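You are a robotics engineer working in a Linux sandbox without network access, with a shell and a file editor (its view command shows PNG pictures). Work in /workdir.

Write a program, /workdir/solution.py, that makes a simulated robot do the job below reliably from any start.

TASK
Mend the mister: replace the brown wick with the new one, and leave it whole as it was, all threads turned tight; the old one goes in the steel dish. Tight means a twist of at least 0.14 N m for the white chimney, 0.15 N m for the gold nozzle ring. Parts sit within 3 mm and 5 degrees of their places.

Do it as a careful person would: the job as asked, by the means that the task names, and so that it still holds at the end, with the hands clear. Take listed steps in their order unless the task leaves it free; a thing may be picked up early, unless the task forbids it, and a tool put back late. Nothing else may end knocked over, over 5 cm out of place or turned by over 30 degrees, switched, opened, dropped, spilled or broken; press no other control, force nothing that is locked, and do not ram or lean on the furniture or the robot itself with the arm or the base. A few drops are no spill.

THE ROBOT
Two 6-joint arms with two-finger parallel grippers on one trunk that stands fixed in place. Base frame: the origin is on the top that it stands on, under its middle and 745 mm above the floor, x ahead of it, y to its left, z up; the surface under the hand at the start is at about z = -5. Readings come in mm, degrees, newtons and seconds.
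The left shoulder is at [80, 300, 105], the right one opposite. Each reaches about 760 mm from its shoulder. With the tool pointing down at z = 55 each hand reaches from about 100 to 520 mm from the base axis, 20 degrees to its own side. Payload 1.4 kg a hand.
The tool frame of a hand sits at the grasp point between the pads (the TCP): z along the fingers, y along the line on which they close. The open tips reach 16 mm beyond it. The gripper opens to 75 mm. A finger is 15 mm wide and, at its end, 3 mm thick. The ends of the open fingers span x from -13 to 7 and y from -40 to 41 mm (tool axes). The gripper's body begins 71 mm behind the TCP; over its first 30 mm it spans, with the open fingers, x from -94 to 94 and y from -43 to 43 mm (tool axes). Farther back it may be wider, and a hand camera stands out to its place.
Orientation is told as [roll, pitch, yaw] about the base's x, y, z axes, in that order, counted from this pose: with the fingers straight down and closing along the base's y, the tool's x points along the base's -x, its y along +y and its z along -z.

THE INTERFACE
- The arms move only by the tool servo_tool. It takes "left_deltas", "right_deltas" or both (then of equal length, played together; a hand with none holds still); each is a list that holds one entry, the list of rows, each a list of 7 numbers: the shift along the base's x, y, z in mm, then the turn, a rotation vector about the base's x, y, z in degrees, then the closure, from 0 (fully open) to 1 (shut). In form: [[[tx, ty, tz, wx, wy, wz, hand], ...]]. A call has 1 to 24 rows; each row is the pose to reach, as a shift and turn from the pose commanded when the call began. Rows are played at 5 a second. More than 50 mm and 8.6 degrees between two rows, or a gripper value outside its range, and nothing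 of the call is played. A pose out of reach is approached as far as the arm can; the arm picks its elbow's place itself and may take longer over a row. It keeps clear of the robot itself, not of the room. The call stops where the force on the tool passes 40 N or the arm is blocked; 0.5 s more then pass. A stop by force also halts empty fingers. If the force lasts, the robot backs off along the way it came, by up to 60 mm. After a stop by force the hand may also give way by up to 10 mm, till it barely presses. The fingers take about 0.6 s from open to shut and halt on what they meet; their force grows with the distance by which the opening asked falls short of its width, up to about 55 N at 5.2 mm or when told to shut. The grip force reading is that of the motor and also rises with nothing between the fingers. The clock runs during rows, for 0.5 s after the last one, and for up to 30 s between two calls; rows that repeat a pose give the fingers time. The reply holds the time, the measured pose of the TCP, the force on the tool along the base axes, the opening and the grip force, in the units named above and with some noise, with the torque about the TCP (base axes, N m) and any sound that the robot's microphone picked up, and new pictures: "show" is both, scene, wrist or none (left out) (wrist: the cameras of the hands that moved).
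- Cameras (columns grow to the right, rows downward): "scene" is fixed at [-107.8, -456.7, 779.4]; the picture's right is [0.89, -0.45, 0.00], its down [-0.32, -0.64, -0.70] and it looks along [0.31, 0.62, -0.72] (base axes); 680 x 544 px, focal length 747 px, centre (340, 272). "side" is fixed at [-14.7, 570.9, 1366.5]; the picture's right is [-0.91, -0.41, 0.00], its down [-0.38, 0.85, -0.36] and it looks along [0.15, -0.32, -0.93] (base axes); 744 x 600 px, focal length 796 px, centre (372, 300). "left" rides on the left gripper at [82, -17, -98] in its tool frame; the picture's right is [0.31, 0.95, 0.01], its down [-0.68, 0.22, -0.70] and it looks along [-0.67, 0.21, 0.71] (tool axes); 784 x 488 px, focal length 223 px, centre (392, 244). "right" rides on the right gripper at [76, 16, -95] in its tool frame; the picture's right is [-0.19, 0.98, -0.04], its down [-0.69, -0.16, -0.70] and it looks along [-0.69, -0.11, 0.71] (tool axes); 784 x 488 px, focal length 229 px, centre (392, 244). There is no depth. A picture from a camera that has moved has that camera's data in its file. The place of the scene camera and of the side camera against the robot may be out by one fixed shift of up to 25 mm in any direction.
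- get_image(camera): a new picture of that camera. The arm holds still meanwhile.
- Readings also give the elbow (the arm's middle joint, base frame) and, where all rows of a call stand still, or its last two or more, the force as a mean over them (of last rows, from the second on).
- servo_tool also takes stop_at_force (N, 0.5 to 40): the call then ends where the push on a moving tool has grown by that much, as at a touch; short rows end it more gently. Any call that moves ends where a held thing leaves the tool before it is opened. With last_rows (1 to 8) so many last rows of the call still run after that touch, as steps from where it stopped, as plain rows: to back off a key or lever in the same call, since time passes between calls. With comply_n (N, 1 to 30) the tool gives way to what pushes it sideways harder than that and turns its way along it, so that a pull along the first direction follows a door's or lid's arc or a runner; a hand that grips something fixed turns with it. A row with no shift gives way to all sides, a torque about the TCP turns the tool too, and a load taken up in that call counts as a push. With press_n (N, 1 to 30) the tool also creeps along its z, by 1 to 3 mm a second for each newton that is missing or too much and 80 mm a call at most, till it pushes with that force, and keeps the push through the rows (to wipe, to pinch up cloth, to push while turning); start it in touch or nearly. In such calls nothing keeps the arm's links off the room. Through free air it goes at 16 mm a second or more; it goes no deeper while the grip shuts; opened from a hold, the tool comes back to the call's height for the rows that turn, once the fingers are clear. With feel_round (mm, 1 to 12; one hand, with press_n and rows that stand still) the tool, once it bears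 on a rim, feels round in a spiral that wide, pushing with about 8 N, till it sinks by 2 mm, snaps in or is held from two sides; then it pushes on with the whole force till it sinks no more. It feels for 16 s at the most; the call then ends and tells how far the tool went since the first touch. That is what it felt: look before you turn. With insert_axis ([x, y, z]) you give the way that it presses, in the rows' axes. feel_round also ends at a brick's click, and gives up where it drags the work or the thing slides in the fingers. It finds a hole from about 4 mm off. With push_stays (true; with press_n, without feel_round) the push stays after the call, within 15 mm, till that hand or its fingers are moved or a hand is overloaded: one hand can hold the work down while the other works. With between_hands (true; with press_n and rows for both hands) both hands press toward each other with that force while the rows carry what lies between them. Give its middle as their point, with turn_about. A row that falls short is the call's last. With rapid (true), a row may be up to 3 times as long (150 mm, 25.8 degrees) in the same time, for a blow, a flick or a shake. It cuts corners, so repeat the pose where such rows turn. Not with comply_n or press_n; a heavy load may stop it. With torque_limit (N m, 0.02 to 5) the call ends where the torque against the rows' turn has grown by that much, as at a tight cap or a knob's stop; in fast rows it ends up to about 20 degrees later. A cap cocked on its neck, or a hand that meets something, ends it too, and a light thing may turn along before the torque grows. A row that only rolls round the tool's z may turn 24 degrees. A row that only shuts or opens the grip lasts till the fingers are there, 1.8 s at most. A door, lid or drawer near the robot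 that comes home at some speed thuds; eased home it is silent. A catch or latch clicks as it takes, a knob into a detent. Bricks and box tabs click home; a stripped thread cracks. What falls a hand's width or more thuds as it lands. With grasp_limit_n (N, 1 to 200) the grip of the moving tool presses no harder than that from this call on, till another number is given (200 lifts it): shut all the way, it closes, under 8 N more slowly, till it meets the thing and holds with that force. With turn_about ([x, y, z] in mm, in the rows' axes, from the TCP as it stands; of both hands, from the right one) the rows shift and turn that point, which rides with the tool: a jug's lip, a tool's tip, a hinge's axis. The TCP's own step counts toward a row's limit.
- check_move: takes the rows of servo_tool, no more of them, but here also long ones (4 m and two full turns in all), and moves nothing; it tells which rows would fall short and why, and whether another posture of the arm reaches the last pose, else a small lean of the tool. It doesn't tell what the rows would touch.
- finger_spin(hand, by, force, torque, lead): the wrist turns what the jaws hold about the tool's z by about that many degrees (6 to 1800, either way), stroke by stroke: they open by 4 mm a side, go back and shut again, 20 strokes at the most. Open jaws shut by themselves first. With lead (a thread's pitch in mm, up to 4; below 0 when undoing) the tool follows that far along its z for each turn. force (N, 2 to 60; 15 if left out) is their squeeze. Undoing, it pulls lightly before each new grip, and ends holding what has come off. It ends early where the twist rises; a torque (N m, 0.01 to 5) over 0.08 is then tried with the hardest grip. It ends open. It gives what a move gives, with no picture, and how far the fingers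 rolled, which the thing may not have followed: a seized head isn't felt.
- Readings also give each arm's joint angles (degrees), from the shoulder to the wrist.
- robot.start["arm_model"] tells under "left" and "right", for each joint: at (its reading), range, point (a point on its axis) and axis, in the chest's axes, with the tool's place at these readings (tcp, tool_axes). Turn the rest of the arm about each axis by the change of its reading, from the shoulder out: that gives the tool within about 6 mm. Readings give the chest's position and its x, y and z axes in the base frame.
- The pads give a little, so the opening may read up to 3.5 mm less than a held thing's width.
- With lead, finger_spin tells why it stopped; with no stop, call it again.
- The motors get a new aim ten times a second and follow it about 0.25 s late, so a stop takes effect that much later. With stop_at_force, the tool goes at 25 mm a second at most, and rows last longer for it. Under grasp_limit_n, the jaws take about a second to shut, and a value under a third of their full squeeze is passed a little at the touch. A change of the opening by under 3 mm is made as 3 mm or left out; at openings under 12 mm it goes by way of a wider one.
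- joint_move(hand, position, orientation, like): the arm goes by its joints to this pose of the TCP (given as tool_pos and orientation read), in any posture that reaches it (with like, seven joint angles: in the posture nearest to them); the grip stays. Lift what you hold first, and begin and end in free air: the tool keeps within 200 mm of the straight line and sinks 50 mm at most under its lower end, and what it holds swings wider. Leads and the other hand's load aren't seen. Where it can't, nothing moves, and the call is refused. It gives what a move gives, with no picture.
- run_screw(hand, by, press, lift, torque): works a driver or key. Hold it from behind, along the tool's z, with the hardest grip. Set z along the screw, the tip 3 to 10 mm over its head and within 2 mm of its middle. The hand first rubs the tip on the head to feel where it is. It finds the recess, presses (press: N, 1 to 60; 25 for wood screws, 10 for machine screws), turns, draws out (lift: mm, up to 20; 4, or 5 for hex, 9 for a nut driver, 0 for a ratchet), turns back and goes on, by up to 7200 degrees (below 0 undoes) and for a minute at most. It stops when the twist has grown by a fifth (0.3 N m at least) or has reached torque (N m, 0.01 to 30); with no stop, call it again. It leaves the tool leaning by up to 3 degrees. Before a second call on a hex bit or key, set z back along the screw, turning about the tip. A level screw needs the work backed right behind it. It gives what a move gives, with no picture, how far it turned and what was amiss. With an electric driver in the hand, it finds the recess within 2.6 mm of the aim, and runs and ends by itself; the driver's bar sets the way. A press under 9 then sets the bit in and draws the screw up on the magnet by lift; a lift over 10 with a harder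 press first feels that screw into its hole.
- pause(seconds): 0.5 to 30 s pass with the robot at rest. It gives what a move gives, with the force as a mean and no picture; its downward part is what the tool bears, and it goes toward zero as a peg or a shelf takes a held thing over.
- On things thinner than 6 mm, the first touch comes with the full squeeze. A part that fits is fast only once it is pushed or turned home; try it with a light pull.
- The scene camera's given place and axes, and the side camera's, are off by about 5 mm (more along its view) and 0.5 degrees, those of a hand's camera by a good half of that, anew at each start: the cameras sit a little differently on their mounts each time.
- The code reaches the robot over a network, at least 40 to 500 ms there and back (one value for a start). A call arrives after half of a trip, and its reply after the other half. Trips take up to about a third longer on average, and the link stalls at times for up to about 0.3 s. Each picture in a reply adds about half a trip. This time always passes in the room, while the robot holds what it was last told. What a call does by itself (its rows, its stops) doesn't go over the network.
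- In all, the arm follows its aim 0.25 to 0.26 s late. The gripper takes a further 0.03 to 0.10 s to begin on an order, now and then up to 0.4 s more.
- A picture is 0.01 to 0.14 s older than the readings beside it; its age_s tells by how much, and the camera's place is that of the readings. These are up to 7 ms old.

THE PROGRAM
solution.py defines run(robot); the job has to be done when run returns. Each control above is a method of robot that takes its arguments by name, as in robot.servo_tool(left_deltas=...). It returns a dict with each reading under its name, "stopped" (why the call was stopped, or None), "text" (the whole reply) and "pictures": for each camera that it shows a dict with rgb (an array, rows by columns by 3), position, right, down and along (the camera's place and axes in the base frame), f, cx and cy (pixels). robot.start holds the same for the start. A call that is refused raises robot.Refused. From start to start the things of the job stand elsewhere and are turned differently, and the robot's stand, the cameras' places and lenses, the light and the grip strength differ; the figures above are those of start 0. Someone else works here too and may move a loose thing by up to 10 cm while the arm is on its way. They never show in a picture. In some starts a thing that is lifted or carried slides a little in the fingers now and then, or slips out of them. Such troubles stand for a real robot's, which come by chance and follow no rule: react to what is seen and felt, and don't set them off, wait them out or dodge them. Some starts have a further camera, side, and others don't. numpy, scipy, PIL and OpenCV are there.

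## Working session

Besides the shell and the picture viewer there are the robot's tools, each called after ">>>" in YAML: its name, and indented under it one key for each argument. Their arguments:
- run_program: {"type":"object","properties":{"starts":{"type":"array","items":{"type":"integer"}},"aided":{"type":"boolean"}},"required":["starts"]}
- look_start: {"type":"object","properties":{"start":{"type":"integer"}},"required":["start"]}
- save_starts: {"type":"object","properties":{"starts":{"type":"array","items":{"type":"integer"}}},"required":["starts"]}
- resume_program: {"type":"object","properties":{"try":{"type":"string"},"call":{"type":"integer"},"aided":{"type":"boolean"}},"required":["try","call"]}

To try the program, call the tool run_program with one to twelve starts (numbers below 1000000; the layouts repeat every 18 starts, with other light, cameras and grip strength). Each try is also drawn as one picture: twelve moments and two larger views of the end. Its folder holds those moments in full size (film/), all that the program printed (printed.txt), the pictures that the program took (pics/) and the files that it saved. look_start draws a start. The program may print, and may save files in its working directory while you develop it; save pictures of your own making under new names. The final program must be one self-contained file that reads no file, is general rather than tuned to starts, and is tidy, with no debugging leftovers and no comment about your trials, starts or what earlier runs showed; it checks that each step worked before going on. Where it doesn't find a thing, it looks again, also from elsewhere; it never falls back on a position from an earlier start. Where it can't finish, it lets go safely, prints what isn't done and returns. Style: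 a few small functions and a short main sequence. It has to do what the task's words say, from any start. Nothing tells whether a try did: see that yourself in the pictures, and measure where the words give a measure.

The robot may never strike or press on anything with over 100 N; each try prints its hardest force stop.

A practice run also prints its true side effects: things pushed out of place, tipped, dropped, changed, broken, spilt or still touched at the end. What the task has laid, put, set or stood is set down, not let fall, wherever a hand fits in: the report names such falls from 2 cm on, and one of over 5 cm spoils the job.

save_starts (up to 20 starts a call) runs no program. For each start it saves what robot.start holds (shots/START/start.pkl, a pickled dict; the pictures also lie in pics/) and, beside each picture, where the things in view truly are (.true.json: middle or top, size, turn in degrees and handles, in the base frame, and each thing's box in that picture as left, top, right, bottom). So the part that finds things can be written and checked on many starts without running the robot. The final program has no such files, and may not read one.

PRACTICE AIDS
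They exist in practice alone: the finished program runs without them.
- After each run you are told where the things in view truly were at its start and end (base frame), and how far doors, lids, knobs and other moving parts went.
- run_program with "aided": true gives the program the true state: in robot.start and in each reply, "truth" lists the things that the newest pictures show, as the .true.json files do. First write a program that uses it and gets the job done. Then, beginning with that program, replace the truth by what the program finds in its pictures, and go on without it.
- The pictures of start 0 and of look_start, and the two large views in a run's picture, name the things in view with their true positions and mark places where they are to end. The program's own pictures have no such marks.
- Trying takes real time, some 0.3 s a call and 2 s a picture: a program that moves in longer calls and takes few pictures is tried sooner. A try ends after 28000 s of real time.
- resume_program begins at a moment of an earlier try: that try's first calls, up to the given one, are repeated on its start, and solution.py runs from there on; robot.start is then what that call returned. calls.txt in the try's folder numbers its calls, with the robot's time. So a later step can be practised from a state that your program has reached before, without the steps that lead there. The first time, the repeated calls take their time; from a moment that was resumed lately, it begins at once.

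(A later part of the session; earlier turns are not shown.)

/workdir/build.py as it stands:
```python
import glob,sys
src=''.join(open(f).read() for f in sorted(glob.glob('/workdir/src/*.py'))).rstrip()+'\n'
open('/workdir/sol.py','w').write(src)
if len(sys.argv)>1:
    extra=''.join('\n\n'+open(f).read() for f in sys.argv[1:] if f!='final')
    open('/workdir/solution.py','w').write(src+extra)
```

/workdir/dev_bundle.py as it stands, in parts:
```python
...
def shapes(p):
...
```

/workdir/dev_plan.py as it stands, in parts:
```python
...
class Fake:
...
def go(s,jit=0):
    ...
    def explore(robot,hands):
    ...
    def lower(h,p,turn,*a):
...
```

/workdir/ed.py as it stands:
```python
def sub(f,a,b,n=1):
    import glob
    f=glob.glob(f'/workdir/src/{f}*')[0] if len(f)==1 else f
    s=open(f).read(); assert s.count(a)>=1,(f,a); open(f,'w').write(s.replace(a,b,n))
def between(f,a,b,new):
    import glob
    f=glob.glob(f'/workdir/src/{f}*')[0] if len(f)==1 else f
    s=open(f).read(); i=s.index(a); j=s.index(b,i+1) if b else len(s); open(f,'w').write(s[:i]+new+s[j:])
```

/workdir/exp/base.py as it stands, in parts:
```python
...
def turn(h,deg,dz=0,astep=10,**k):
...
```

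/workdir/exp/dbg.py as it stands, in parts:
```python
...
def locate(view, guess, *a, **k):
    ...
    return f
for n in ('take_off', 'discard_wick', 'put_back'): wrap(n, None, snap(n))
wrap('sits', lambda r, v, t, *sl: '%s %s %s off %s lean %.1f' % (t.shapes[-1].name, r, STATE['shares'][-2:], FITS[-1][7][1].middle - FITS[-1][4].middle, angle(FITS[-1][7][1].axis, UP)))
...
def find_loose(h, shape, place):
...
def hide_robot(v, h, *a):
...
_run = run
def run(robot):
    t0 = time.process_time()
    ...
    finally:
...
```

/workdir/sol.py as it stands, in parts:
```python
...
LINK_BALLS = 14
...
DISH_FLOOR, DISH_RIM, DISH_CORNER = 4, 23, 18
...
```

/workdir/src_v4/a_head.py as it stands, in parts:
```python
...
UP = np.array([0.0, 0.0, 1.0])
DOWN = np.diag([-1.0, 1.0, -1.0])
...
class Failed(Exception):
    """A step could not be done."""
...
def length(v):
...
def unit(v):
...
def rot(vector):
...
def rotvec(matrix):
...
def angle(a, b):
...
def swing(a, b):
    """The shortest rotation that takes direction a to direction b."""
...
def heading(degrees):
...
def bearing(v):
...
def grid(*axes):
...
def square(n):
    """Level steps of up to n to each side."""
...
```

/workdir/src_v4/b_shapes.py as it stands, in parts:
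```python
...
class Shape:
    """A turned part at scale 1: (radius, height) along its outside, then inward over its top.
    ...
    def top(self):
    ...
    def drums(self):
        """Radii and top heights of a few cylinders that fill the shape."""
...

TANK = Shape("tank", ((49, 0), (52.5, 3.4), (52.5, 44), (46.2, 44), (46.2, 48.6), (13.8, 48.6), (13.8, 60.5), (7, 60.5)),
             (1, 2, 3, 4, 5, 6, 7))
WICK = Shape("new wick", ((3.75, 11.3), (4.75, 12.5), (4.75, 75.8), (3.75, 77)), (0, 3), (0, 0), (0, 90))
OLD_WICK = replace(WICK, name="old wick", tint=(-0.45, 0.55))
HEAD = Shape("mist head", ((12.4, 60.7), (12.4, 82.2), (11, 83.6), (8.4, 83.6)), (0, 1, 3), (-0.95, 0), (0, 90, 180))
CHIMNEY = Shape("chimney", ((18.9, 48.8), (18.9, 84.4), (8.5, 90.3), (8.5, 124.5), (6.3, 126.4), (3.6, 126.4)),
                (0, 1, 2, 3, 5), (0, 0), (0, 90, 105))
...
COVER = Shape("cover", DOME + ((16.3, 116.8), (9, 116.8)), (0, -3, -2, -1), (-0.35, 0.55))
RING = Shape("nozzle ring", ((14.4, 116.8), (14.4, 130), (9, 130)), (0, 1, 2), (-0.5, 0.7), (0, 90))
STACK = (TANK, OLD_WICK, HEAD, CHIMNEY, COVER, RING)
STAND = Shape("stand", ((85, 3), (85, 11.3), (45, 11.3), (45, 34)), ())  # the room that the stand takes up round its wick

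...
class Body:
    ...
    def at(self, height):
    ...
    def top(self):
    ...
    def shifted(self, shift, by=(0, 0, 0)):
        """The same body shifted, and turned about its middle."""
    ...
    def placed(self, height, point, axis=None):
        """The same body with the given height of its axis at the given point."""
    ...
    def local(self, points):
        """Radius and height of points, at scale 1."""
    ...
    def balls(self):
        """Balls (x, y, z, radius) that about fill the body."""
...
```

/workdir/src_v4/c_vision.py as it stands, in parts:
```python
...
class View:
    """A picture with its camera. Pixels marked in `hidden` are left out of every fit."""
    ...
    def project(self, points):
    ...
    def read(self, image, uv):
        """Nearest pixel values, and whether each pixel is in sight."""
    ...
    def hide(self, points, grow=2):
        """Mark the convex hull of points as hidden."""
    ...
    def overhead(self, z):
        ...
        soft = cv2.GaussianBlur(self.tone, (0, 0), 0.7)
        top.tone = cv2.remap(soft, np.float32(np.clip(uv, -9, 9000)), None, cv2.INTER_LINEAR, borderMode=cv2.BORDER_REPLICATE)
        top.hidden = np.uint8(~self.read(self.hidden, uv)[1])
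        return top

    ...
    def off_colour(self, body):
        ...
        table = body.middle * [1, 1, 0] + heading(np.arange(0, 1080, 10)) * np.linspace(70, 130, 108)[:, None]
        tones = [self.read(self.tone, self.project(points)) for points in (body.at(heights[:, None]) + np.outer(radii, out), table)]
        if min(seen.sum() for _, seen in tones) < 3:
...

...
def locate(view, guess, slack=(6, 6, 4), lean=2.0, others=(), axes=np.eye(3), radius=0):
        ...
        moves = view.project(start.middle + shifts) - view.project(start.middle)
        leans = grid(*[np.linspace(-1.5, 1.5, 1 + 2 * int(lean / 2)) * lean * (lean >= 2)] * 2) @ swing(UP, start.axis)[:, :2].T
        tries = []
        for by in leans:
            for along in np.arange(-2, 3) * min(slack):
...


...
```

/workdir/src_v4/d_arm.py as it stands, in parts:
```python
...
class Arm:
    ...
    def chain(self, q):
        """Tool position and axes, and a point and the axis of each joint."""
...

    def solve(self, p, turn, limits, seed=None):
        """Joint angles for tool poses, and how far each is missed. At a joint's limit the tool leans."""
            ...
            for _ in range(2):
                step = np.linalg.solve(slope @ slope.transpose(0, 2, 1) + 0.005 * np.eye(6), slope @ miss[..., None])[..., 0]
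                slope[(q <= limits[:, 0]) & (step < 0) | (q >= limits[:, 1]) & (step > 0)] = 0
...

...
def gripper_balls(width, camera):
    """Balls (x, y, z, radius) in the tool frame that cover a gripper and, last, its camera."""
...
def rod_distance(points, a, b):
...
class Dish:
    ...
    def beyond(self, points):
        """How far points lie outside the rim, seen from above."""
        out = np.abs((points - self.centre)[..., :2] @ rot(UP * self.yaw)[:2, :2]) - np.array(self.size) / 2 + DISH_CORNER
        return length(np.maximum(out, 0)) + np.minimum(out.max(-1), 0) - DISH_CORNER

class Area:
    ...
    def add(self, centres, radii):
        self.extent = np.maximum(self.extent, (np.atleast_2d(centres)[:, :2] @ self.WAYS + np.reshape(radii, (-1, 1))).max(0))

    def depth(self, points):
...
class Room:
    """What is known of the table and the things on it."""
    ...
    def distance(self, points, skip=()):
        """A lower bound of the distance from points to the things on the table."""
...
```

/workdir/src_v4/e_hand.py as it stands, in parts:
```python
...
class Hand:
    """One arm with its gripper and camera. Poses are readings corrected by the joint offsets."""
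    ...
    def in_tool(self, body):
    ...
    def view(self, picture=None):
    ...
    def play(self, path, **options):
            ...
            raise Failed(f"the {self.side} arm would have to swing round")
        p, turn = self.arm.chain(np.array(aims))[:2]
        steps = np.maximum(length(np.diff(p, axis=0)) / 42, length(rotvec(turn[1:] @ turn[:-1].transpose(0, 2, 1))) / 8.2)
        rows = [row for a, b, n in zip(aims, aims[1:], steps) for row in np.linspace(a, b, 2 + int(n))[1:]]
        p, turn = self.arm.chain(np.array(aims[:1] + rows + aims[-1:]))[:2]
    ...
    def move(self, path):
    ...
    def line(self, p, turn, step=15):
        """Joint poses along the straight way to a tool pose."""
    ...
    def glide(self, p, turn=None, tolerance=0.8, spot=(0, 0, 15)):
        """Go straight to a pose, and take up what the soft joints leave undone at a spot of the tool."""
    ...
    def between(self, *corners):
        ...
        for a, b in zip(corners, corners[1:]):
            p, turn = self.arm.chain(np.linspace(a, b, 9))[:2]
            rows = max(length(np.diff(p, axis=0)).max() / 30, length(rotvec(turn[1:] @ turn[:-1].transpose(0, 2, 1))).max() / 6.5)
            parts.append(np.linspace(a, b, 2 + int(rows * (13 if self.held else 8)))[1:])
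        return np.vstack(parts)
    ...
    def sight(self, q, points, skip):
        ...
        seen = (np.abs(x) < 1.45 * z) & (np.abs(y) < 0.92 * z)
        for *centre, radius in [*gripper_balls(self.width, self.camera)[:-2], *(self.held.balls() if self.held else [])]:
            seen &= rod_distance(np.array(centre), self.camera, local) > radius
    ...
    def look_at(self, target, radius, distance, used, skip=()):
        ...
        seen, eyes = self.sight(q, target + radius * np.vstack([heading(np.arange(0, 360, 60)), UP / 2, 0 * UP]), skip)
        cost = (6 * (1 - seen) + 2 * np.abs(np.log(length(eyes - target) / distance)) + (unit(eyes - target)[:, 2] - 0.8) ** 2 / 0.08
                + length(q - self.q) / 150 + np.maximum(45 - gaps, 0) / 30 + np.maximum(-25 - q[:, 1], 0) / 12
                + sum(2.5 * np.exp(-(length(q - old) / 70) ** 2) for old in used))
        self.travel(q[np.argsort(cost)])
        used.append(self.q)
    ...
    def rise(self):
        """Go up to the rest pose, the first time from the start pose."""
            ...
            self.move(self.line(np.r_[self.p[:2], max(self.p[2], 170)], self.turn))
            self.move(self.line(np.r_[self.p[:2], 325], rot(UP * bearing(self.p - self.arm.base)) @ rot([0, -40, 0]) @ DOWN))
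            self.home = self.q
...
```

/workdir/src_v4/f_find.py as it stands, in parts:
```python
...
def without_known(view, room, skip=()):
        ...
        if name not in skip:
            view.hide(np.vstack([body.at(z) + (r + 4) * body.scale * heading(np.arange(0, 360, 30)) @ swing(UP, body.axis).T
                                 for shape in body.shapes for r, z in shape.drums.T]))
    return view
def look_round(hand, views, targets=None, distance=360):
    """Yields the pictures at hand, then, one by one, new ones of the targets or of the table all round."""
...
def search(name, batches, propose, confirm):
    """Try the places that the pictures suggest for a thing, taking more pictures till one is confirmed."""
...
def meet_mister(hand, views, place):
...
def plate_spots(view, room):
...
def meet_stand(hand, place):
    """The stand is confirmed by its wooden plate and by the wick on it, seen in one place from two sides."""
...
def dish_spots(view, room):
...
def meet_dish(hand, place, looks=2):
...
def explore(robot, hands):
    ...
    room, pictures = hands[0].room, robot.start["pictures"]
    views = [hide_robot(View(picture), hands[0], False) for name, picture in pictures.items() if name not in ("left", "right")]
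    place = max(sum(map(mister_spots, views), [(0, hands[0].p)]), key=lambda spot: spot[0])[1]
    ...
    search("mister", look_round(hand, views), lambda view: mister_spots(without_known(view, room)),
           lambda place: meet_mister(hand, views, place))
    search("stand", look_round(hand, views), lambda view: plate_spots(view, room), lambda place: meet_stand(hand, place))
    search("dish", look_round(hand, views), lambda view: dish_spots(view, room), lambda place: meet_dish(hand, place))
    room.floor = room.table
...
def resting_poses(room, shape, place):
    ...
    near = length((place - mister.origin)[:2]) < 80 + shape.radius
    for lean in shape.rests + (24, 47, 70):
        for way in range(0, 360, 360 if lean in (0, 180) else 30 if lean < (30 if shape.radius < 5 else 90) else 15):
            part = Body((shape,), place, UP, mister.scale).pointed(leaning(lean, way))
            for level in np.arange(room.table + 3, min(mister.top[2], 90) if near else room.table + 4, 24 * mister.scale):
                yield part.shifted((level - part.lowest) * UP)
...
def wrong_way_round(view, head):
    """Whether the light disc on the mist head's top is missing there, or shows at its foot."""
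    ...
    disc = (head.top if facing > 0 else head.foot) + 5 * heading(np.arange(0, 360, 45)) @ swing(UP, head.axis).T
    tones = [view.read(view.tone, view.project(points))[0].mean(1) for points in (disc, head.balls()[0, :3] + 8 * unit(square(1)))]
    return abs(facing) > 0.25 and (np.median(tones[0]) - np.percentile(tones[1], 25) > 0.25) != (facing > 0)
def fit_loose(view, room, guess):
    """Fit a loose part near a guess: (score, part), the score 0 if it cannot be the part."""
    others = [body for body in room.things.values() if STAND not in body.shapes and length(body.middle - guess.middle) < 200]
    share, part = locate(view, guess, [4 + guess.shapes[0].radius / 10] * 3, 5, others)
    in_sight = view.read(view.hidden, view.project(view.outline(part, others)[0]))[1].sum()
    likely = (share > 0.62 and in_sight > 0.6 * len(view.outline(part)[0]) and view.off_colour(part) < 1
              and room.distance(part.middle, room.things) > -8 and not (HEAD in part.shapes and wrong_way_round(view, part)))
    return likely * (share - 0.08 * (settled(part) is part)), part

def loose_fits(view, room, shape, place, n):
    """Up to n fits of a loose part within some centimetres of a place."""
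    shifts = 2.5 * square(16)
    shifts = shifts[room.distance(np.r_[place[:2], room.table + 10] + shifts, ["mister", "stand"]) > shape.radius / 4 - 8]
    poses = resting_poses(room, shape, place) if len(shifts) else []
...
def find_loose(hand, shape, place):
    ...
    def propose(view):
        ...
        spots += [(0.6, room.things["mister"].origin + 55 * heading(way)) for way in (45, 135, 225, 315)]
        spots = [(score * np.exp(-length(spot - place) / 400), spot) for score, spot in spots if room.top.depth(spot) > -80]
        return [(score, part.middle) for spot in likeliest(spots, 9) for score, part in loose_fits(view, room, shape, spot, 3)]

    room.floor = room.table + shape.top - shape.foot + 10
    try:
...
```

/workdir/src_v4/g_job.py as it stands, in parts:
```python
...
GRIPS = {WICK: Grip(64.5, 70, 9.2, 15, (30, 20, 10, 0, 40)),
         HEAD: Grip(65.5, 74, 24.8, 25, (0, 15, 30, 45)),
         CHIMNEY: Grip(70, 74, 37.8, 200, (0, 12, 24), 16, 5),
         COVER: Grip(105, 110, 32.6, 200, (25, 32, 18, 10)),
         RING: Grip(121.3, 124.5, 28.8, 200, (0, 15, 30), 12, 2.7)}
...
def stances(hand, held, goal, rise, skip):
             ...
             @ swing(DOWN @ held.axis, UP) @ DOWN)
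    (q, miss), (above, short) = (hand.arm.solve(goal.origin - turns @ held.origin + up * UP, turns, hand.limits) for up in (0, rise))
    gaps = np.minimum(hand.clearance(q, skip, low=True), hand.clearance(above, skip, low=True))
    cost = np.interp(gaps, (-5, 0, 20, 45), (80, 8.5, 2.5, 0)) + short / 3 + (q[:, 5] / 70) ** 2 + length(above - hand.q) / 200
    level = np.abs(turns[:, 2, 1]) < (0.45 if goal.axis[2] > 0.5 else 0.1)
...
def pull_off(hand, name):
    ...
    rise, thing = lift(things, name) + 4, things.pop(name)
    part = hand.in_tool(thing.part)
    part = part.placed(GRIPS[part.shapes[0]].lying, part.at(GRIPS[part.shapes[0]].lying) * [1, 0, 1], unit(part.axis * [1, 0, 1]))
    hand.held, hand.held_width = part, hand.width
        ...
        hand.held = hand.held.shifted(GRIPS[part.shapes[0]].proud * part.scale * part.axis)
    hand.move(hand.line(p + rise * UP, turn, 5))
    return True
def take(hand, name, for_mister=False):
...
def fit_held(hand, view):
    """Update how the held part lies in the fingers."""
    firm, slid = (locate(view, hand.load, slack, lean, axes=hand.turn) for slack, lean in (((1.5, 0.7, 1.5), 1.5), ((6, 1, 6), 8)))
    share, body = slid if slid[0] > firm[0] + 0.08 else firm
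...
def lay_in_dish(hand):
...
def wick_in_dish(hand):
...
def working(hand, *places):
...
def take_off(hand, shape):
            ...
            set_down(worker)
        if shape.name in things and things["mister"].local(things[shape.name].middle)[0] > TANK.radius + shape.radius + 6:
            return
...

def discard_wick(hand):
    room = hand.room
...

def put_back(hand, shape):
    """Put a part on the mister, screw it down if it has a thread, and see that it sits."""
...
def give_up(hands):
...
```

```bash
cd /workdir && cat > e30.py <<'EOF'
from ed import sub, between
sub('b', '''TANK = Shape("tank", ((49, 0), (52.5, 3.4), (52.5, 44), (46.2, 44), (46.2, 48.6), (13.8, 48.6), (13.8, 60.5), (7, 60.5)),
             (1, 2, 3, 4, 5, 6, 7))''', '''TANK = Shape("tank", ((49, 0), (52.5, 3.4), (52.5, 44), (46.2, 44), (46.2, 48.6),
                      (13.8, 48.6), (13.8, 60.5), (7, 60.5)), (1, 2, 3, 4, 5, 6, 7))''')
sub('b', '''STAND = Shape("stand", ((85, 3), (85, 11.3), (45, 11.3), (45, 34)), ())  # the room that the stand takes up round its wick''',
 '''STAND = Shape("stand", ((85, 3), (85, 11.3), (45, 11.3), (45, 34)), ())  # the room that it takes up round its wick''')
sub('c', '''        top.tone = cv2.remap(soft, np.float32(np.clip(uv, -9, 9000)), None, cv2.INTER_LINEAR, borderMode=cv2.BORDER_REPLICATE)''',
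 '''        top.tone = cv2.remap(soft, np.float32(np.clip(uv, -9, 9000)), None, cv2.INTER_LINEAR,
                             borderMode=cv2.BORDER_REPLICATE)''')
sub('c', '''        tones = [self.read(self.tone, self.project(points)) for points in (body.at(heights[:, None]) + np.outer(radii, out), table)]''',
 '''        flank = body.at(heights[:, None]) + np.outer(radii, out)
        tones = [self.read(self.tone, self.project(points)) for points in (flank, table)]''')
sub('c', '''        leans = grid(*[np.linspace(-1.5, 1.5, 1 + 2 * int(lean / 2)) * lean * (lean >= 2)] * 2) @ swing(UP, start.axis)[:, :2].T
        tries = []
        for by in leans:''', '''        leans = np.linspace(-1.5, 1.5, 1 + 2 * int(lean / 2)) * lean * (lean >= 2)
        tries = []
        for by in grid(leans, leans) @ swing(UP, start.axis)[:, :2].T:''')
sub('d', '''                step = np.linalg.solve(slope @ slope.transpose(0, 2, 1) + 0.005 * np.eye(6), slope @ miss[..., None])[..., 0]''',
 '''                damped = slope @ slope.transpose(0, 2, 1) + 0.005 * np.eye(6)
                step = np.linalg.solve(damped, slope @ miss[..., None])[..., 0]''')
sub('d', '''        out = np.abs((points - self.centre)[..., :2] @ rot(UP * self.yaw)[:2, :2]) - np.array(self.size) / 2 + DISH_CORNER''',
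 '''        local = (points - self.centre)[..., :2] @ rot(UP * self.yaw)[:2, :2]
        out = np.abs(local) - np.array(self.size) / 2 + DISH_CORNER''')
sub('d', '''        self.extent = np.maximum(self.extent, (np.atleast_2d(centres)[:, :2] @ self.WAYS + np.reshape(radii, (-1, 1))).max(0))''',
 '''        extents = np.atleast_2d(centres)[:, :2] @ self.WAYS + np.reshape(radii, (-1, 1))
        self.extent = np.maximum(self.extent, extents.max(0))''')
sub('d', '''    def solve(self, p, turn, limits, seed=None):''', '''    def strides(self, q, shift, turn):
        """The size of the tool's steps between joint poses, in units of a shift or a turn, whichever is more."""
        p, axes = self.chain(q)[:2]
        turns = rotvec(axes[1:] @ axes[:-1].transpose(0, 2, 1))
        return np.maximum(length(np.diff(p, axis=0)) / shift, length(turns) / turn)

    def solve(self, p, turn, limits, seed=None):''')
sub('e', '''        p, turn = self.arm.chain(np.array(aims))[:2]
        steps = np.maximum(length(np.diff(p, axis=0)) / 42, length(rotvec(turn[1:] @ turn[:-1].transpose(0, 2, 1))) / 8.2)
''', '''        steps = self.arm.strides(np.array(aims), 42, 8.2)
''')
sub('e', '''            p, turn = self.arm.chain(np.linspace(a, b, 9))[:2]
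            rows = max(length(np.diff(p, axis=0)).max() / 30, length(rotvec(turn[1:] @ turn[:-1].transpose(0, 2, 1))).max() / 6.5)
''', '''            rows = self.arm.strides(np.linspace(a, b, 9), 30, 6.5).max()
''')
sub('e', '''        for *centre, radius in [*gripper_balls(self.width, self.camera)[:-2], *(self.held.balls() if self.held else [])]:''',
 '''        gripper = gripper_balls(self.width, self.camera)[:-2]
        for *centre, radius in [*gripper, *(self.held.balls() if self.held else [])]:''')
sub('e', '''        cost = (6 * (1 - seen) + 2 * np.abs(np.log(length(eyes - target) / distance)) + (unit(eyes - target)[:, 2] - 0.8) ** 2 / 0.08
                + length(q - self.q) / 150 + np.maximum(45 - gaps, 0) / 30 + np.maximum(-25 - q[:, 1], 0) / 12
''', '''        cost = (6 * (1 - seen) + 2 * np.abs(np.log(length(eyes - target) / distance))
                + (unit(eyes - target)[:, 2] - 0.8) ** 2 / 0.08
                + length(q - self.q) / 150 + np.maximum(45 - gaps, 0) / 30 + np.maximum(-25 - q[:, 1], 0) / 12
''')
sub('e', '''            self.move(self.line(np.r_[self.p[:2], 325], rot(UP * bearing(self.p - self.arm.base)) @ rot([0, -40, 0]) @ DOWN))''',
 '''            outward = rot(UP * bearing(self.p - self.arm.base)) @ rot([0, -40, 0]) @ DOWN
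            self.move(self.line(np.r_[self.p[:2], 325], outward))''')
sub('f', '''            view.hide(np.vstack([body.at(z) + (r + 4) * body.scale * heading(np.arange(0, 360, 30)) @ swing(UP, body.axis).T
                                 for shape in body.shapes for r, z in shape.drums.T]))''',
 '''            circle = body.scale * heading(np.arange(0, 360, 30)) @ swing(UP, body.axis).T
            view.hide(np.vstack([body.at(z) + (r + 4) * circle for shape in body.shapes for r, z in shape.drums.T]))''')
sub('f', '''    views = [hide_robot(View(picture), hands[0], False) for name, picture in pictures.items() if name not in ("left", "right")]''',
 '''    views = [hide_robot(View(pictures[name]), hands[0], False) for name in pictures if name not in ("left", "right")]''')
sub('f', '''    search("stand", look_round(hand, views), lambda view: plate_spots(view, room), lambda place: meet_stand(hand, place))
    search("dish", look_round(hand, views), lambda view: dish_spots(view, room), lambda place: meet_dish(hand, place))''',
 '''    search("stand", look_round(hand, views), lambda view: plate_spots(view, room), lambda spot: meet_stand(hand, spot))
    search("dish", look_round(hand, views), lambda view: dish_spots(view, room), lambda spot: meet_dish(hand, spot))''')
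sub('f', '''           lambda place: meet_mister(hand, views, place))''', '''           lambda spot: meet_mister(hand, views, spot))''')
sub('f', '''    for lean in shape.rests + (24, 47, 70):''', '''    levels = np.arange(room.table + 3, min(mister.top[2], 90) if near else room.table + 4, 24 * mister.scale)
    for lean in shape.rests + (24, 47, 70):''')
sub('f', '''            for level in np.arange(room.table + 3, min(mister.top[2], 90) if near else room.table + 4, 24 * mister.scale):''', '''            for level in levels:''')
sub('f', '''    tones = [view.read(view.tone, view.project(points))[0].mean(1) for points in (disc, head.balls()[0, :3] + 8 * unit(square(1)))]''',
 '''    bulk = head.balls()[0, :3] + 8 * unit(square(1))
    tones = [view.read(view.tone, view.project(points))[0].mean(1) for points in (disc, bulk)]''')
sub('f', '''    others = [body for body in room.things.values() if STAND not in body.shapes and length(body.middle - guess.middle) < 200]''',
 '''    others = [body for body in room.things.values()
              if STAND not in body.shapes and length(body.middle - guess.middle) < 200]''')
sub('f', '''              and room.distance(part.middle, room.things) > -8 and not (HEAD in part.shapes and wrong_way_round(view, part)))''',
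 '''              and room.distance(part.middle, room.things) > -8
              and not (HEAD in part.shapes and wrong_way_round(view, part)))''')
sub('f', '''    shifts = shifts[room.distance(np.r_[place[:2], room.table + 10] + shifts, ["mister", "stand"]) > shape.radius / 4 - 8]''',
 '''    gaps = room.distance(np.r_[place[:2], room.table + 10] + shifts, ["mister", "stand"])
    shifts = shifts[gaps > shape.radius / 4 - 8]''')
sub('f', '''        spots = [(score * np.exp(-length(spot - place) / 400), spot) for score, spot in spots if room.top.depth(spot) > -80]
        return [(score, part.middle) for spot in likeliest(spots, 9) for score, part in loose_fits(view, room, shape, spot, 3)]''',
 '''        spots = [(score * np.exp(-length(spot - place) / 400), spot)
                 for score, spot in spots if room.top.depth(spot) > -80]
        return [(score, part.middle)
                for spot in likeliest(spots, 9) for score, part in loose_fits(view, room, shape, spot, 3)]''')
sub('g', '''    (q, miss), (above, short) = (hand.arm.solve(goal.origin - turns @ held.origin + up * UP, turns, hand.limits) for up in (0, rise))''',
 '''    p = goal.origin - turns @ held.origin
    (q, miss), (above, short) = (hand.arm.solve(p + up * UP, turns, hand.limits) for up in (0, rise))''')
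sub('g', '''    cost = np.interp(gaps, (-5, 0, 20, 45), (80, 8.5, 2.5, 0)) + short / 3 + (q[:, 5] / 70) ** 2 + length(above - hand.q) / 200''',
 '''    cost = (np.interp(gaps, (-5, 0, 20, 45), (80, 8.5, 2.5, 0))
            + short / 3 + (q[:, 5] / 70) ** 2 + length(above - hand.q) / 200)''')
between('g', '    part = hand.in_tool(thing.part)\n', '    hand.move(hand.line(p + rise * UP, turn, 5))', '''    part, grip = hand.in_tool(thing.part), GRIPS[thing.shapes[-1]]
    part = part.placed(grip.lying, part.at(grip.lying) * [1, 0, 1], unit(part.axis * [1, 0, 1]))
    hand.held, hand.held_width = part, hand.width
    if thing.rest.shapes:
        things[name] = thing.rest
    if name == "mister" and grip.press:
        hand.glide(p + 10 * UP, turn, 2)
        rest = locate(hand.view(), thing.rest.shifted(4 * UP), (2, 2, 8), 1.5, [hand.load])[1]
        if rest.origin[2] - thing.origin[2] > 5:
            lower(hand, p, turn, 1)
            things[name] = thing
            return False
        hand.held = hand.held.shifted(grip.proud * part.scale * part.axis)
''')
sub('g', '''    firm, slid = (locate(view, hand.load, slack, lean, axes=hand.turn) for slack, lean in (((1.5, 0.7, 1.5), 1.5), ((6, 1, 6), 8)))''',
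 '''    firm = locate(view, hand.load, (1.5, 0.7, 1.5), 1.5, axes=hand.turn)
    slid = locate(view, hand.load, (6, 1, 6), 8, axes=hand.turn)''')
sub('g', '''        if shape.name in things and things["mister"].local(things[shape.name].middle)[0] > TANK.radius + shape.radius + 6:''',
 '''        part = things.get(shape.name)
        if part and things["mister"].local(part.middle)[0] > TANK.radius + shape.radius + 6:''')
between('g', 'def discard_wick(hand):', 'def put_back(hand, shape):', '''def discard(hand, wick):
    """Take the wick out and lay it in the dish."""
    room, things = hand.room, hand.room.things
    for _ in range(6):
        name = wick.name if wick.name in things else "mister"
        with working(hand, things[name].middle, room.dish.centre) as worker:
            take(worker, name)
            lay_in_dish(worker)
            if not wick_in_dish(worker):
                find_loose(worker, wick, room.dish.centre)
        if wick.name in things and room.dish.beyond(things[wick.name].middle) < 0:
            del things[wick.name]
        if wick.name not in things and wick not in things["mister"].shapes:
            return
    raise Failed(f"the {wick.name} did not get into the dish")


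''')
between('g', 'def run(robot):', None, '''JOB = ((take_off, RING), (take_off, COVER), (take_off, CHIMNEY), (take_off, HEAD), (discard, OLD_WICK),
       (put_back, WICK), (put_back, HEAD), (put_back, CHIMNEY), (put_back, COVER), (put_back, RING))
WORDS = {take_off: "take off the {}", discard: "lay the {} in the dish", put_back: "fit the {}"}


def run(robot):
    room, to_do = Room(), list(JOB)
    left, right = hands = [Hand(robot, side, room) for side in ("left", "right")]
    left.other, right.other = right, left
    try:
        hand = explore(robot, hands)
        for step, shape in JOB:
            step(hand, shape)
            to_do.pop(0)
        hand.rise()
    except Exception as trouble:
        undone = [WORDS[step].format(shape.name) for step, shape in to_do] or ["lift the hand clear"]
        print(f"Stopped: {trouble}. Not done: {', '.join(undone)}.")
        give_up(hands)
''')
sub('exp/dbg.py', "'discard_wick'", "'discard'")
EOF
python3 e30.py && python3 build.py && cat src/*.py | awk 'length>120' | wc -l; sed -n 1,200p dev_plan.py | cut -c1-220
```

```text
0
"""Planning check on a perfect kinematic fake robot with perfect vision."""
import sys,pickle,time,traceback
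import sol
from sol import *
from lay import truth
np.set_printoptions(precision=1,suppress=True,linewidth=200)
class Fake:
    Refused=KeyError
    def __init__(s,st):
        s.start=st;s.r={k:v for k,v in st.items() if k not in('pictures',)};s.arm={k:Arm(st,k) for k in('left','right')};s.n=0;s.w=None;s.rows=0
    def check_move(s,**k): assert len(list(k.values())[0][0])<=24;return {'text':''}
    def get_image(s,camera): s.n+=1;return s.start
    def servo_tool(s,**k):
        side='left' if 'left_deltas' in k else 'right';rows=np.array(k[side+'_deltas'][0]);A=s.arm[side];r=s.r=dict(s.r);s.rows+=len(rows)
        assert len(rows)<=24
        z=np.vstack([np.zeros(7),rows]);R=rot(z[:,3:6]);assert length(np.diff(z[:,:3],axis=0)).max()<50 and length(rotvec(R[1:]@R[:-1].transpose(0,2,1))).max()<8.6,'row'
        p0=np.array(r[side+'_tool_pos']);R0=Rotation.from_euler('xyz',r[side+'_orientation'],degrees=True).as_matrix()@DOWN
        q=np.array(r[side+'_joint angles'])[A.used]
        for row in rows[::3].tolist()+[rows[-1]]: q=A.solve(p0+row[:3],rot(row[3:6])@R0,A.range,q)[0][0]
        (p,),(T,),_,_=A.chain(q[None]);r[side+'_tool_pos']=p;r[side+'_orientation']=Rotation.from_matrix(T@DOWN).as_euler('xyz',degrees=True)
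        r[side+'_joint angles']=np.insert(q,2,0);r[side+'_width']=75*(1-rows[-1][6]) if rows[-1][6]<1 else s.w
        s.k=getattr(s,'k',0)+('torque_limit' in k);r['stopped']='tq' if 'torque_limit' in k and (k['torque_limit']>.2 or s.k>=8) else None;s.k*=not r['stopped'];r[side+'_ft_torque']=[0,0,1];return r
def go(s,jit=0):
    T=truth(s);st=pickle.load(open(f'shots/{s}/start.pkl','rb'));rb=Fake(st);out=[];rng=np.random.default_rng(s+100*jit)
    if jit:
        T.setdefault('mister leaflet',{'centre':[-230,-265,0],'yaw':85});import copy;T0=copy.deepcopy(T)
        while True:
            T=copy.deepcopy(T0);m=(-1)**jit
            for n in ('mister tank','new wick','steel dish','mister leaflet'):
                T[n]['centre']=(np.array(T[n]['centre'],float)+rng.uniform(-35,35,3)*[1,1,0])*[1,m,1];y=T[n]['yaw']+rng.uniform(-10,10);T[n]['yaw']=y if m>0 else 180-y
            r=Room();l=T['mister leaflet'];r.leaflet=(l['centre']*[1,1,0],rot(UP*l['yaw']));a,b,c=(T[n]['centre']*[1,1,0]+5*UP for n in('mister tank','new wick','steel dish'))
            if r.distance(a)>70 and r.distance(b)>38 and r.distance(c)>55 and length(a-b)>135 and min(length(c-a),length(c-b))>170: break
        out.append('%s %s %s'%(a[:2].round(),b[:2].round(),c[:2].round()))
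    Hand.FRICTION=np.zeros(6)
    def explore(robot,hands):
        room=hands[0].room;t=T['mister tank'];sc=t['size'][0]/105;o=np.r_[t['centre'][:2],t['foot_top_z'][0]];room.table=room.floor=o[2]
        room.things['mister']=Body(STACK,o,UP,sc);room.cover(o,100,170)
        w=np.r_[T['new wick']['centre'][:2],o[2]-3*sc];room.things['stand']=Body((STAND,WICK),w,UP,sc);room.cover(w,50,110)
        d=T['steel dish'];room.dish=Dish(np.r_[d['centre'][:2],o[2]+21],d['yaw'],d['size'][:2]);room.cover(room.dish.centre,90,120)
        l=T.get('mister leaflet',{'centre':[-230,-265],'yaw':85});room.leaflet=(np.r_[l['centre'][:2],o[2]],rot(UP*l['yaw']));room.cover(room.leaflet[0]+LEAFLET@room.leaflet[1].T,-10,0)
        h=min(hands,key=lambda h:length(h.arm.base-o));h.rise();out.append(h.side[0]);return h
    sol.explore=explore;sol.fit_thing=lambda *a,**k:0.0;sol.sits=lambda *a:True;sol.wick_in_dish=lambda h:True;sol.locate=lambda v,g,*a,**k:(1,g);sol.fit_held=lambda *a:None;sol.meet_dish=sol.fit_dish=lambda *a:True
    sol.calibrate=lambda *a:out.append('OTHER') or True
    Hand.view=lambda h:type('V',(),{'eye':h.p+h.turn@h.camera})
    def lower(h,p,turn,*a):
        h.move(h.line(p,turn));out.append('\n   %s@%s g%.0f'%(h.held.shapes[0].name[:6],h.load.foot[:2].round(),h.clearance(h.q[None],['mister'],True)[0])+(' fall%.0f'%(h.load.middle[2]-h.room.table-13) if h.held.shapes[
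    sol.lower=lower
    def cl(h,n,held):
        rb.w=GRIPS[held.shapes[0]].width*held.scale;x='[t%.0f g%.0f]'%(angle(held.axis,-UP),h.clearance(h.q[None],[n],True)[0])
        if n!='mister' or not GRIPS[held.shapes[0]].press: out.append(x)
        return clasp(h,n,held)
    sol.clasp=cl
    def sr(*a):
        r=stroke_range(*a)
        if r[1]<175 and 'R%d'%r[1] not in out: out.append('R%d'%r[1])
        return r
    sol.stroke_range=sr
    t0=time.time()
    try: run(rb)
    except Exception: out.append(traceback.format_exc()[-600:])
    import re;o=' '.join(out);print(s,jit,out[0],'OTHER'*('OTHER' in o),'min g',min(map(int,re.findall(r' g(-?\d+)',o)),default=None),*re.findall(r'R\d+|fall\d+',o),'n',len(out),o[o.index('File'):] if 'File' in o else ''
for s in sys.argv[1:]: go(*map(int,s.split(':')))
```

```bash
cd /workdir && python3 dev_plan.py 0 3:1 11:2 11:3 2>&1 | cut -c1-330; cat t27.py | cut -c1-250
```

```text
0 0 l  min g 11 fall9 n 20  13s
3 1 [ 189. -138.] [176. 222.] [ 185. -438.] OTHER min g 14 fall12 n 22  14s
Stopped: the cover does not sit. Not done: fit the cover, fit the nozzle ring.
11 2 [193. 219.] [ 18. 118.] [639. 159.]  min g 10 R75 fall13 n 34  24s
Stopped: the cover could not be taken off. Not done: take off the cover, take off the chimney, take off the mist head, lay the old wick in the dish, fit the new wick, fit the mist head, fit the chimney, fit the cover, fit the nozzle ring.
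11 3 [ 197. -228.] [  16. -108.] [ 593. -137.] OTHER min g 37 R90 n 5  2s
import sys;a=sys.argv[1:];sys.argv=sys.argv[:1]
from dev_plan import *
fw=Hand.first_way;n=[0]
def f(h,goals):
    try: return fw(h,goals)
    except NoWay:
        n[0]+=1
        if n[0]<4:
            print(h.side,[x.name for x in traceback.extract_stack()[-5:-2]],len(goals),'here',h.clearance(h.q[None]).round(),[ (h.clearance(np.atleast_2d(g)[:1]).round(),np.atleast_2d(g)[0].round()) for g in goals[:2]],'leaf',h.room.distance(h.room.t
        raise
Hand.first_way=f
for s in a: n[0]=0;go(*map(int,s.split(':')))
```

```bash
cd /workdir && cat > t28.py <<'EOF'
import sys;a=sys.argv[1:];sys.argv=sys.argv[:1]
from dev_plan import *
st=sol.stances;n=[0]
def f(hand, held, goal, rise, skip):
    r=st(hand,held,goal,rise,skip)
    if not r and COVER in held.shapes and skip==['mister'] and n[0]<5:
        n[0]+=1
        way = bearing(goal.axis)
        turns = (rot(heading(way + 90) * angle(UP, goal.axis)) @ rot(UP * (way + np.arange(0, 360, 10))[:, None]) @ swing(DOWN @ held.axis, UP) @ DOWN)
        p = goal.origin - turns @ held.origin
        (q, miss), (above, short) = (hand.arm.solve(p + up * UP, turns, hand.limits) for up in (0, rise))
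        print(hand.side,'tilt',angle(held.axis,-UP).round(),'rise',round(rise))
        for i in range(36):
            if miss[i]<0.5 and short[i]<30:
                o=[]
                for x in (q,above):
                    room,balls=hand.room,hand.balls(x[i:i+1]);c,ra=balls[...,:3],balls[...,3]
                    g=[(room.distance(c,skip)-ra)[:,2:].min(),(room.air.depth(c)-ra+25).min()]+[(rod_distance(c,a,b)-ra-30)[:,LINK_BALLS:].min() for a,b in ((hand.arm.base,c[:,:1]),(c[:,:1],c[:,5:6]))]
                    o.append(np.round(g))
                print('  ',i,q[i].round(),short[i].round(),*o)
    return r
sol.stances=f
for s in a: n[0]=0;go(*map(int,s.split(':')))
EOF
python3 t28.py 11:3 2>&1 | cut -c1-150 | head -60
```

```text
right tilt 25.0 rise 117
   0 [ 35. -39. 131.  67. 104.  32.] 4.0 [115. -33.  50.  42.] [121. -15. 141.  80.]
   1 [ 32. -41. 132.  65.  99.  20.] 2.0 [114. -40.  36.  22.] [122. -13. 139.  63.]
   2 [ 30. -41. 132.  64.  94.   9.] 1.0 [114. -44.  25.   3.] [122. -12. 137.  48.]
   3 [ 27. -42. 132.  64.  89.  -3.] 0.0 [114. -47.  19.  -8.] [123. -13. 135.  40.]
   4 [ 24. -41. 132.  65.  83. -14.] 1.0 [115. -46.  20.  -6.] [122. -15. 133.  41.]
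   5 [ 22. -40. 132.  66.  79. -26.] 3.0 [116. -44.  27.   7.] [122. -19. 132.  50.]
   6 [ 20. -38. 131.  68.  74. -37.] 6.0 [114. -38.  39.  26.] [121. -23. 133.  64.]
   7 [ 18. -36. 130.  70.  71. -49.] 9.0 [112. -32.  54.  47.] [120. -27. 135.  79.]
   8 [ 17. -34. 129.  73.  68. -61.] 12.0 [111. -23.  68.  67.] [120. -31. 132.  95.]
   9 [ 16. -31. 127.  77.  66. -73.] 16.0 [111. -13.  64.  63.] [119. -36. 128. 111.]
   10 [ 15. -28. 126.  80.  65. -84.] 21.0 [111.  -2.  61.  60.] [117. -43. 127. 115.]
   31 [ 40. -27. 125.  82. 115.  90.] 27.0 [116.  15.  60.  58.] [115. -36. 134. 118.]
   32 [ 40. -30. 126.  79. 115.  79.] 18.0 [109.   5.  62.  61.] [118. -34. 127. 117.]
   33 [ 39. -32. 128.  75. 113.  67.] 14.0 [104.  -6.  66.  65.] [118. -29. 130. 121.]
   34 [ 38. -35. 129.  72. 111.  55.] 11.0 [105. -16.  70.  70.] [119. -24. 133. 114.]
   35 [ 37. -37. 130.  69. 108.  44.] 7.0 [113. -25.  67.  63.] [120. -19. 137.  97.]
right tilt 32.0 rise 117
   0 [ 41. -45. 135.  65. 110.  36.] 1.0 [104. -45.  39.  37.] [119. -15. 134.  85.]
   1 [ 37. -47. 136.  63. 104.  23.] 0.0 [104. -57.  23.  16.] [118. -25. 127.  66.]
   2 [ 32. -49. 136.  61.  96.  10.] 0.0 [104. -67.  10.  -4.] [118. -34. 122.  51.]
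   3 [ 26. -49. 136.  61.  88.  -3.] 0.0 [104. -72.   3. -18.] [118. -38. 119.  42.]
   4 [ 21. -48. 136.  62.  80. -16.] 0.0 [105. -72.   4. -15.] [119. -37. 120.  43.]
   5 [ 16. -46. 135.  64.  73. -29.] 0.0 [107. -67.  13.   1.] [120. -32. 123.  53.]
   6 [ 13. -43. 134.  67.  67. -43.] 2.0 [111. -58.  27.  22.] [120. -32. 125.  67.]
   7 [ 10. -40. 132.  70.  63. -56.] 7.0 [112. -46.  44.  42.] [119. -36. 127.  82.]
   8 [  8. -36. 130.  74.  60. -69.] 12.0 [111. -31.  63.  63.] [119. -39. 133.  96.]
   9 [  7. -31. 128.  79.  58. -81.] 17.0 [111. -14.  61.  60.] [118. -42. 130. 111.]
   10 [  7. -27. 126.  83.  58. -93.] 22.0 [111.   2.  59.  57.] [116. -50. 129. 115.]
   31 [ 48. -25. 125.  85. 122.  99.] 29.0 [104.  28.  59.  56.] [113. -30. 136. 118.]
   32 [ 48. -29. 127.  81. 122.  88.] 19.0 [92. 14. 60. 58.] [116. -32. 128. 116.]
   33 [ 48. -33. 129.  77. 121.  76.] 14.0 [86. -0. 62. 61.] [117. -27. 131. 121.]
   34 [ 46. -38. 131.  72. 119.  63.] 9.0 [ 88. -15.  66.  66.] [118. -23. 135. 116.]
   35 [ 44. -42. 133.  68. 115.  50.] 5.0 [ 98. -30.  57.  57.] [118. -18. 138. 100.]
right tilt 18.0 rise 117
   0 [ 30. -33. 128.  69.  99.  29.] 9.0 [121. -15.  62.  46.] [122. -14. 140.  76.]
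   1 [ 29. -34. 128.  68.  96.  18.] 8.0 [121. -18.  49.  26.] [123. -11. 141.  60.]
   2 [ 28. -34. 129.  68.  93.   8.] 7.0 [120. -19.  40.  10.] [123. -10. 138.  47.]
   3 [ 27. -34. 129.  68.  89.  -2.] 7.0 [120. -20.  35.  -0.] [123. -10. 135.  40.]
   4 [ 27. -34. 128.  68.  86. -13.] 7.0 [118. -20.  35.   1.] [123. -11. 134.  40.]
   5 [ 26. -33. 128.  69.  83. -23.] 8.0 [115. -18.  41.  12.] [122. -13. 135.  48.]
   6 [ 25. -33. 128.  70.  80. -33.] 10.0 [113. -16.  51.  29.] [122. -16. 138.  60.]
   7 [ 25. -32. 127.  72.  77. -44.] 12.0 [112. -12.  65.  49.] [121. -20. 134.  75.]
   8 [ 24. -31. 127.  74.  75. -54.] 14.0 [111.  -8.  71.  69.] [120. -24. 130.  92.]
   9 [ 24. -29. 126.  76.  74. -65.] 17.0 [110.  -3.  66.  66.] [119. -29. 127. 109.]
   10 [ 24. -28. 125.  79.  73. -76.] 20.0 [110.   2.  63.  62.] [118. -37. 126. 115.]
   31 [ 32. -27. 125.  80. 108.  81.] 26.0 [115.   8.  61.  60.] [116. -39. 133. 118.]
   32 [ 32. -29. 125.  77. 107.  71.] 19.0 [117.   3.  64.  64.] [119. -34. 126. 117.]
   33 [ 31. -30. 126.  75. 106.  60.] 16.0 [120.  -3.  68.  68.] [120. -28. 129. 121.]
   34 [ 31. -31. 127.  73. 104.  50.] 13.0 [122.  -7.  73.  73.] [121. -23. 132. 111.]
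   35 [ 30. -32. 127.  71. 102.  39.] 11.0 [122. -12.  77.  66.] [121. -18. 136.  93.]
right tilt 10.0 rise 117
   0 [ 26. -26. 124.  73.  94.  25.] 15.0 [126.  11.  76.  48.] [123. -12. 139.  73.]
   1 [ 26. -26. 124.  72.  93.  16.] 15.0 [126.  11.  65.  31.] [123.  -9. 143.  58.]
   2 [ 27. -26. 124.  72.  91.   7.] 14.0 [124.  12.  57.  16.] [123.  -8. 138.  47.]
   3 [ 28. -26. 124.  72.  90.  -2.] 14.0 [120.  12.  53.   8.] [123.  -7. 135.  40.]
   4 [ 29. -26. 124.  72.  88. -11.] 14.0 [117.  12.  53.   8.] [123.  -7. 135.  40.]
   5 [ 29. -26. 124.  72.  87. -20.] 15.0 [115.  12.  58.  16.] [123.  -8. 136.  46.]
   6 [ 30. -26. 124.  73.  85. -29.] 16.0 [113.  13.  66.  31.] [122. -10. 137.  57.]
   7 [ 31. -26. 124.  74.  84. -39.] 17.0 [111.  13.  77.  49.] [121. -13. 133.  71.]
```

```bash
cd /workdir && python3 - <<'EOF'
from ed import sub
sub('g','''        except NoWay:
            if worker.held:''','''        except NoWay:
            hand.room.air.extent += 15  # the next attempt may venture a little farther
            if worker.held:''')
EOF
python3 build.py final && python3 dev_plan.py 11:2 11:3 2>&1 | cut -c1-330; python3 -c "import solution; print('ok')"; tail -25 solution.py
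```

```text
11 2 [193. 219.] [ 18. 118.] [639. 159.]  min g 13 R75 fall14 n 24  15s
11 3 [ 197. -228.] [  16. -108.] [ 593. -137.]  min g 8 R90 R85 fall13 R105 n 24  13s
ok
        if hand.home is not None:
            with suppress(Exception):
                let_go(hand)
                hand.rise()


JOB = ((take_off, RING), (take_off, COVER), (take_off, CHIMNEY), (take_off, HEAD), (discard, OLD_WICK),
       (put_back, WICK), (put_back, HEAD), (put_back, CHIMNEY), (put_back, COVER), (put_back, RING))
WORDS = {take_off: "take off the {}", discard: "lay the {} in the dish", put_back: "fit the {}"}


def run(robot):
    room, to_do = Room(), list(JOB)
    left, right = hands = [Hand(robot, side, room) for side in ("left", "right")]
    left.other, right.other = right, left
    try:
        hand = explore(robot, hands)
        for step, shape in JOB:
            step(hand, shape)
            to_do.pop(0)
        hand.rise()
    except Exception as trouble:
        undone = [WORDS[step].format(shape.name) for step, shape in to_do] or ["lift the hand clear"]
        print(f"Stopped: {trouble}. Not done: {', '.join(undone)}.")
        give_up(hands)
```

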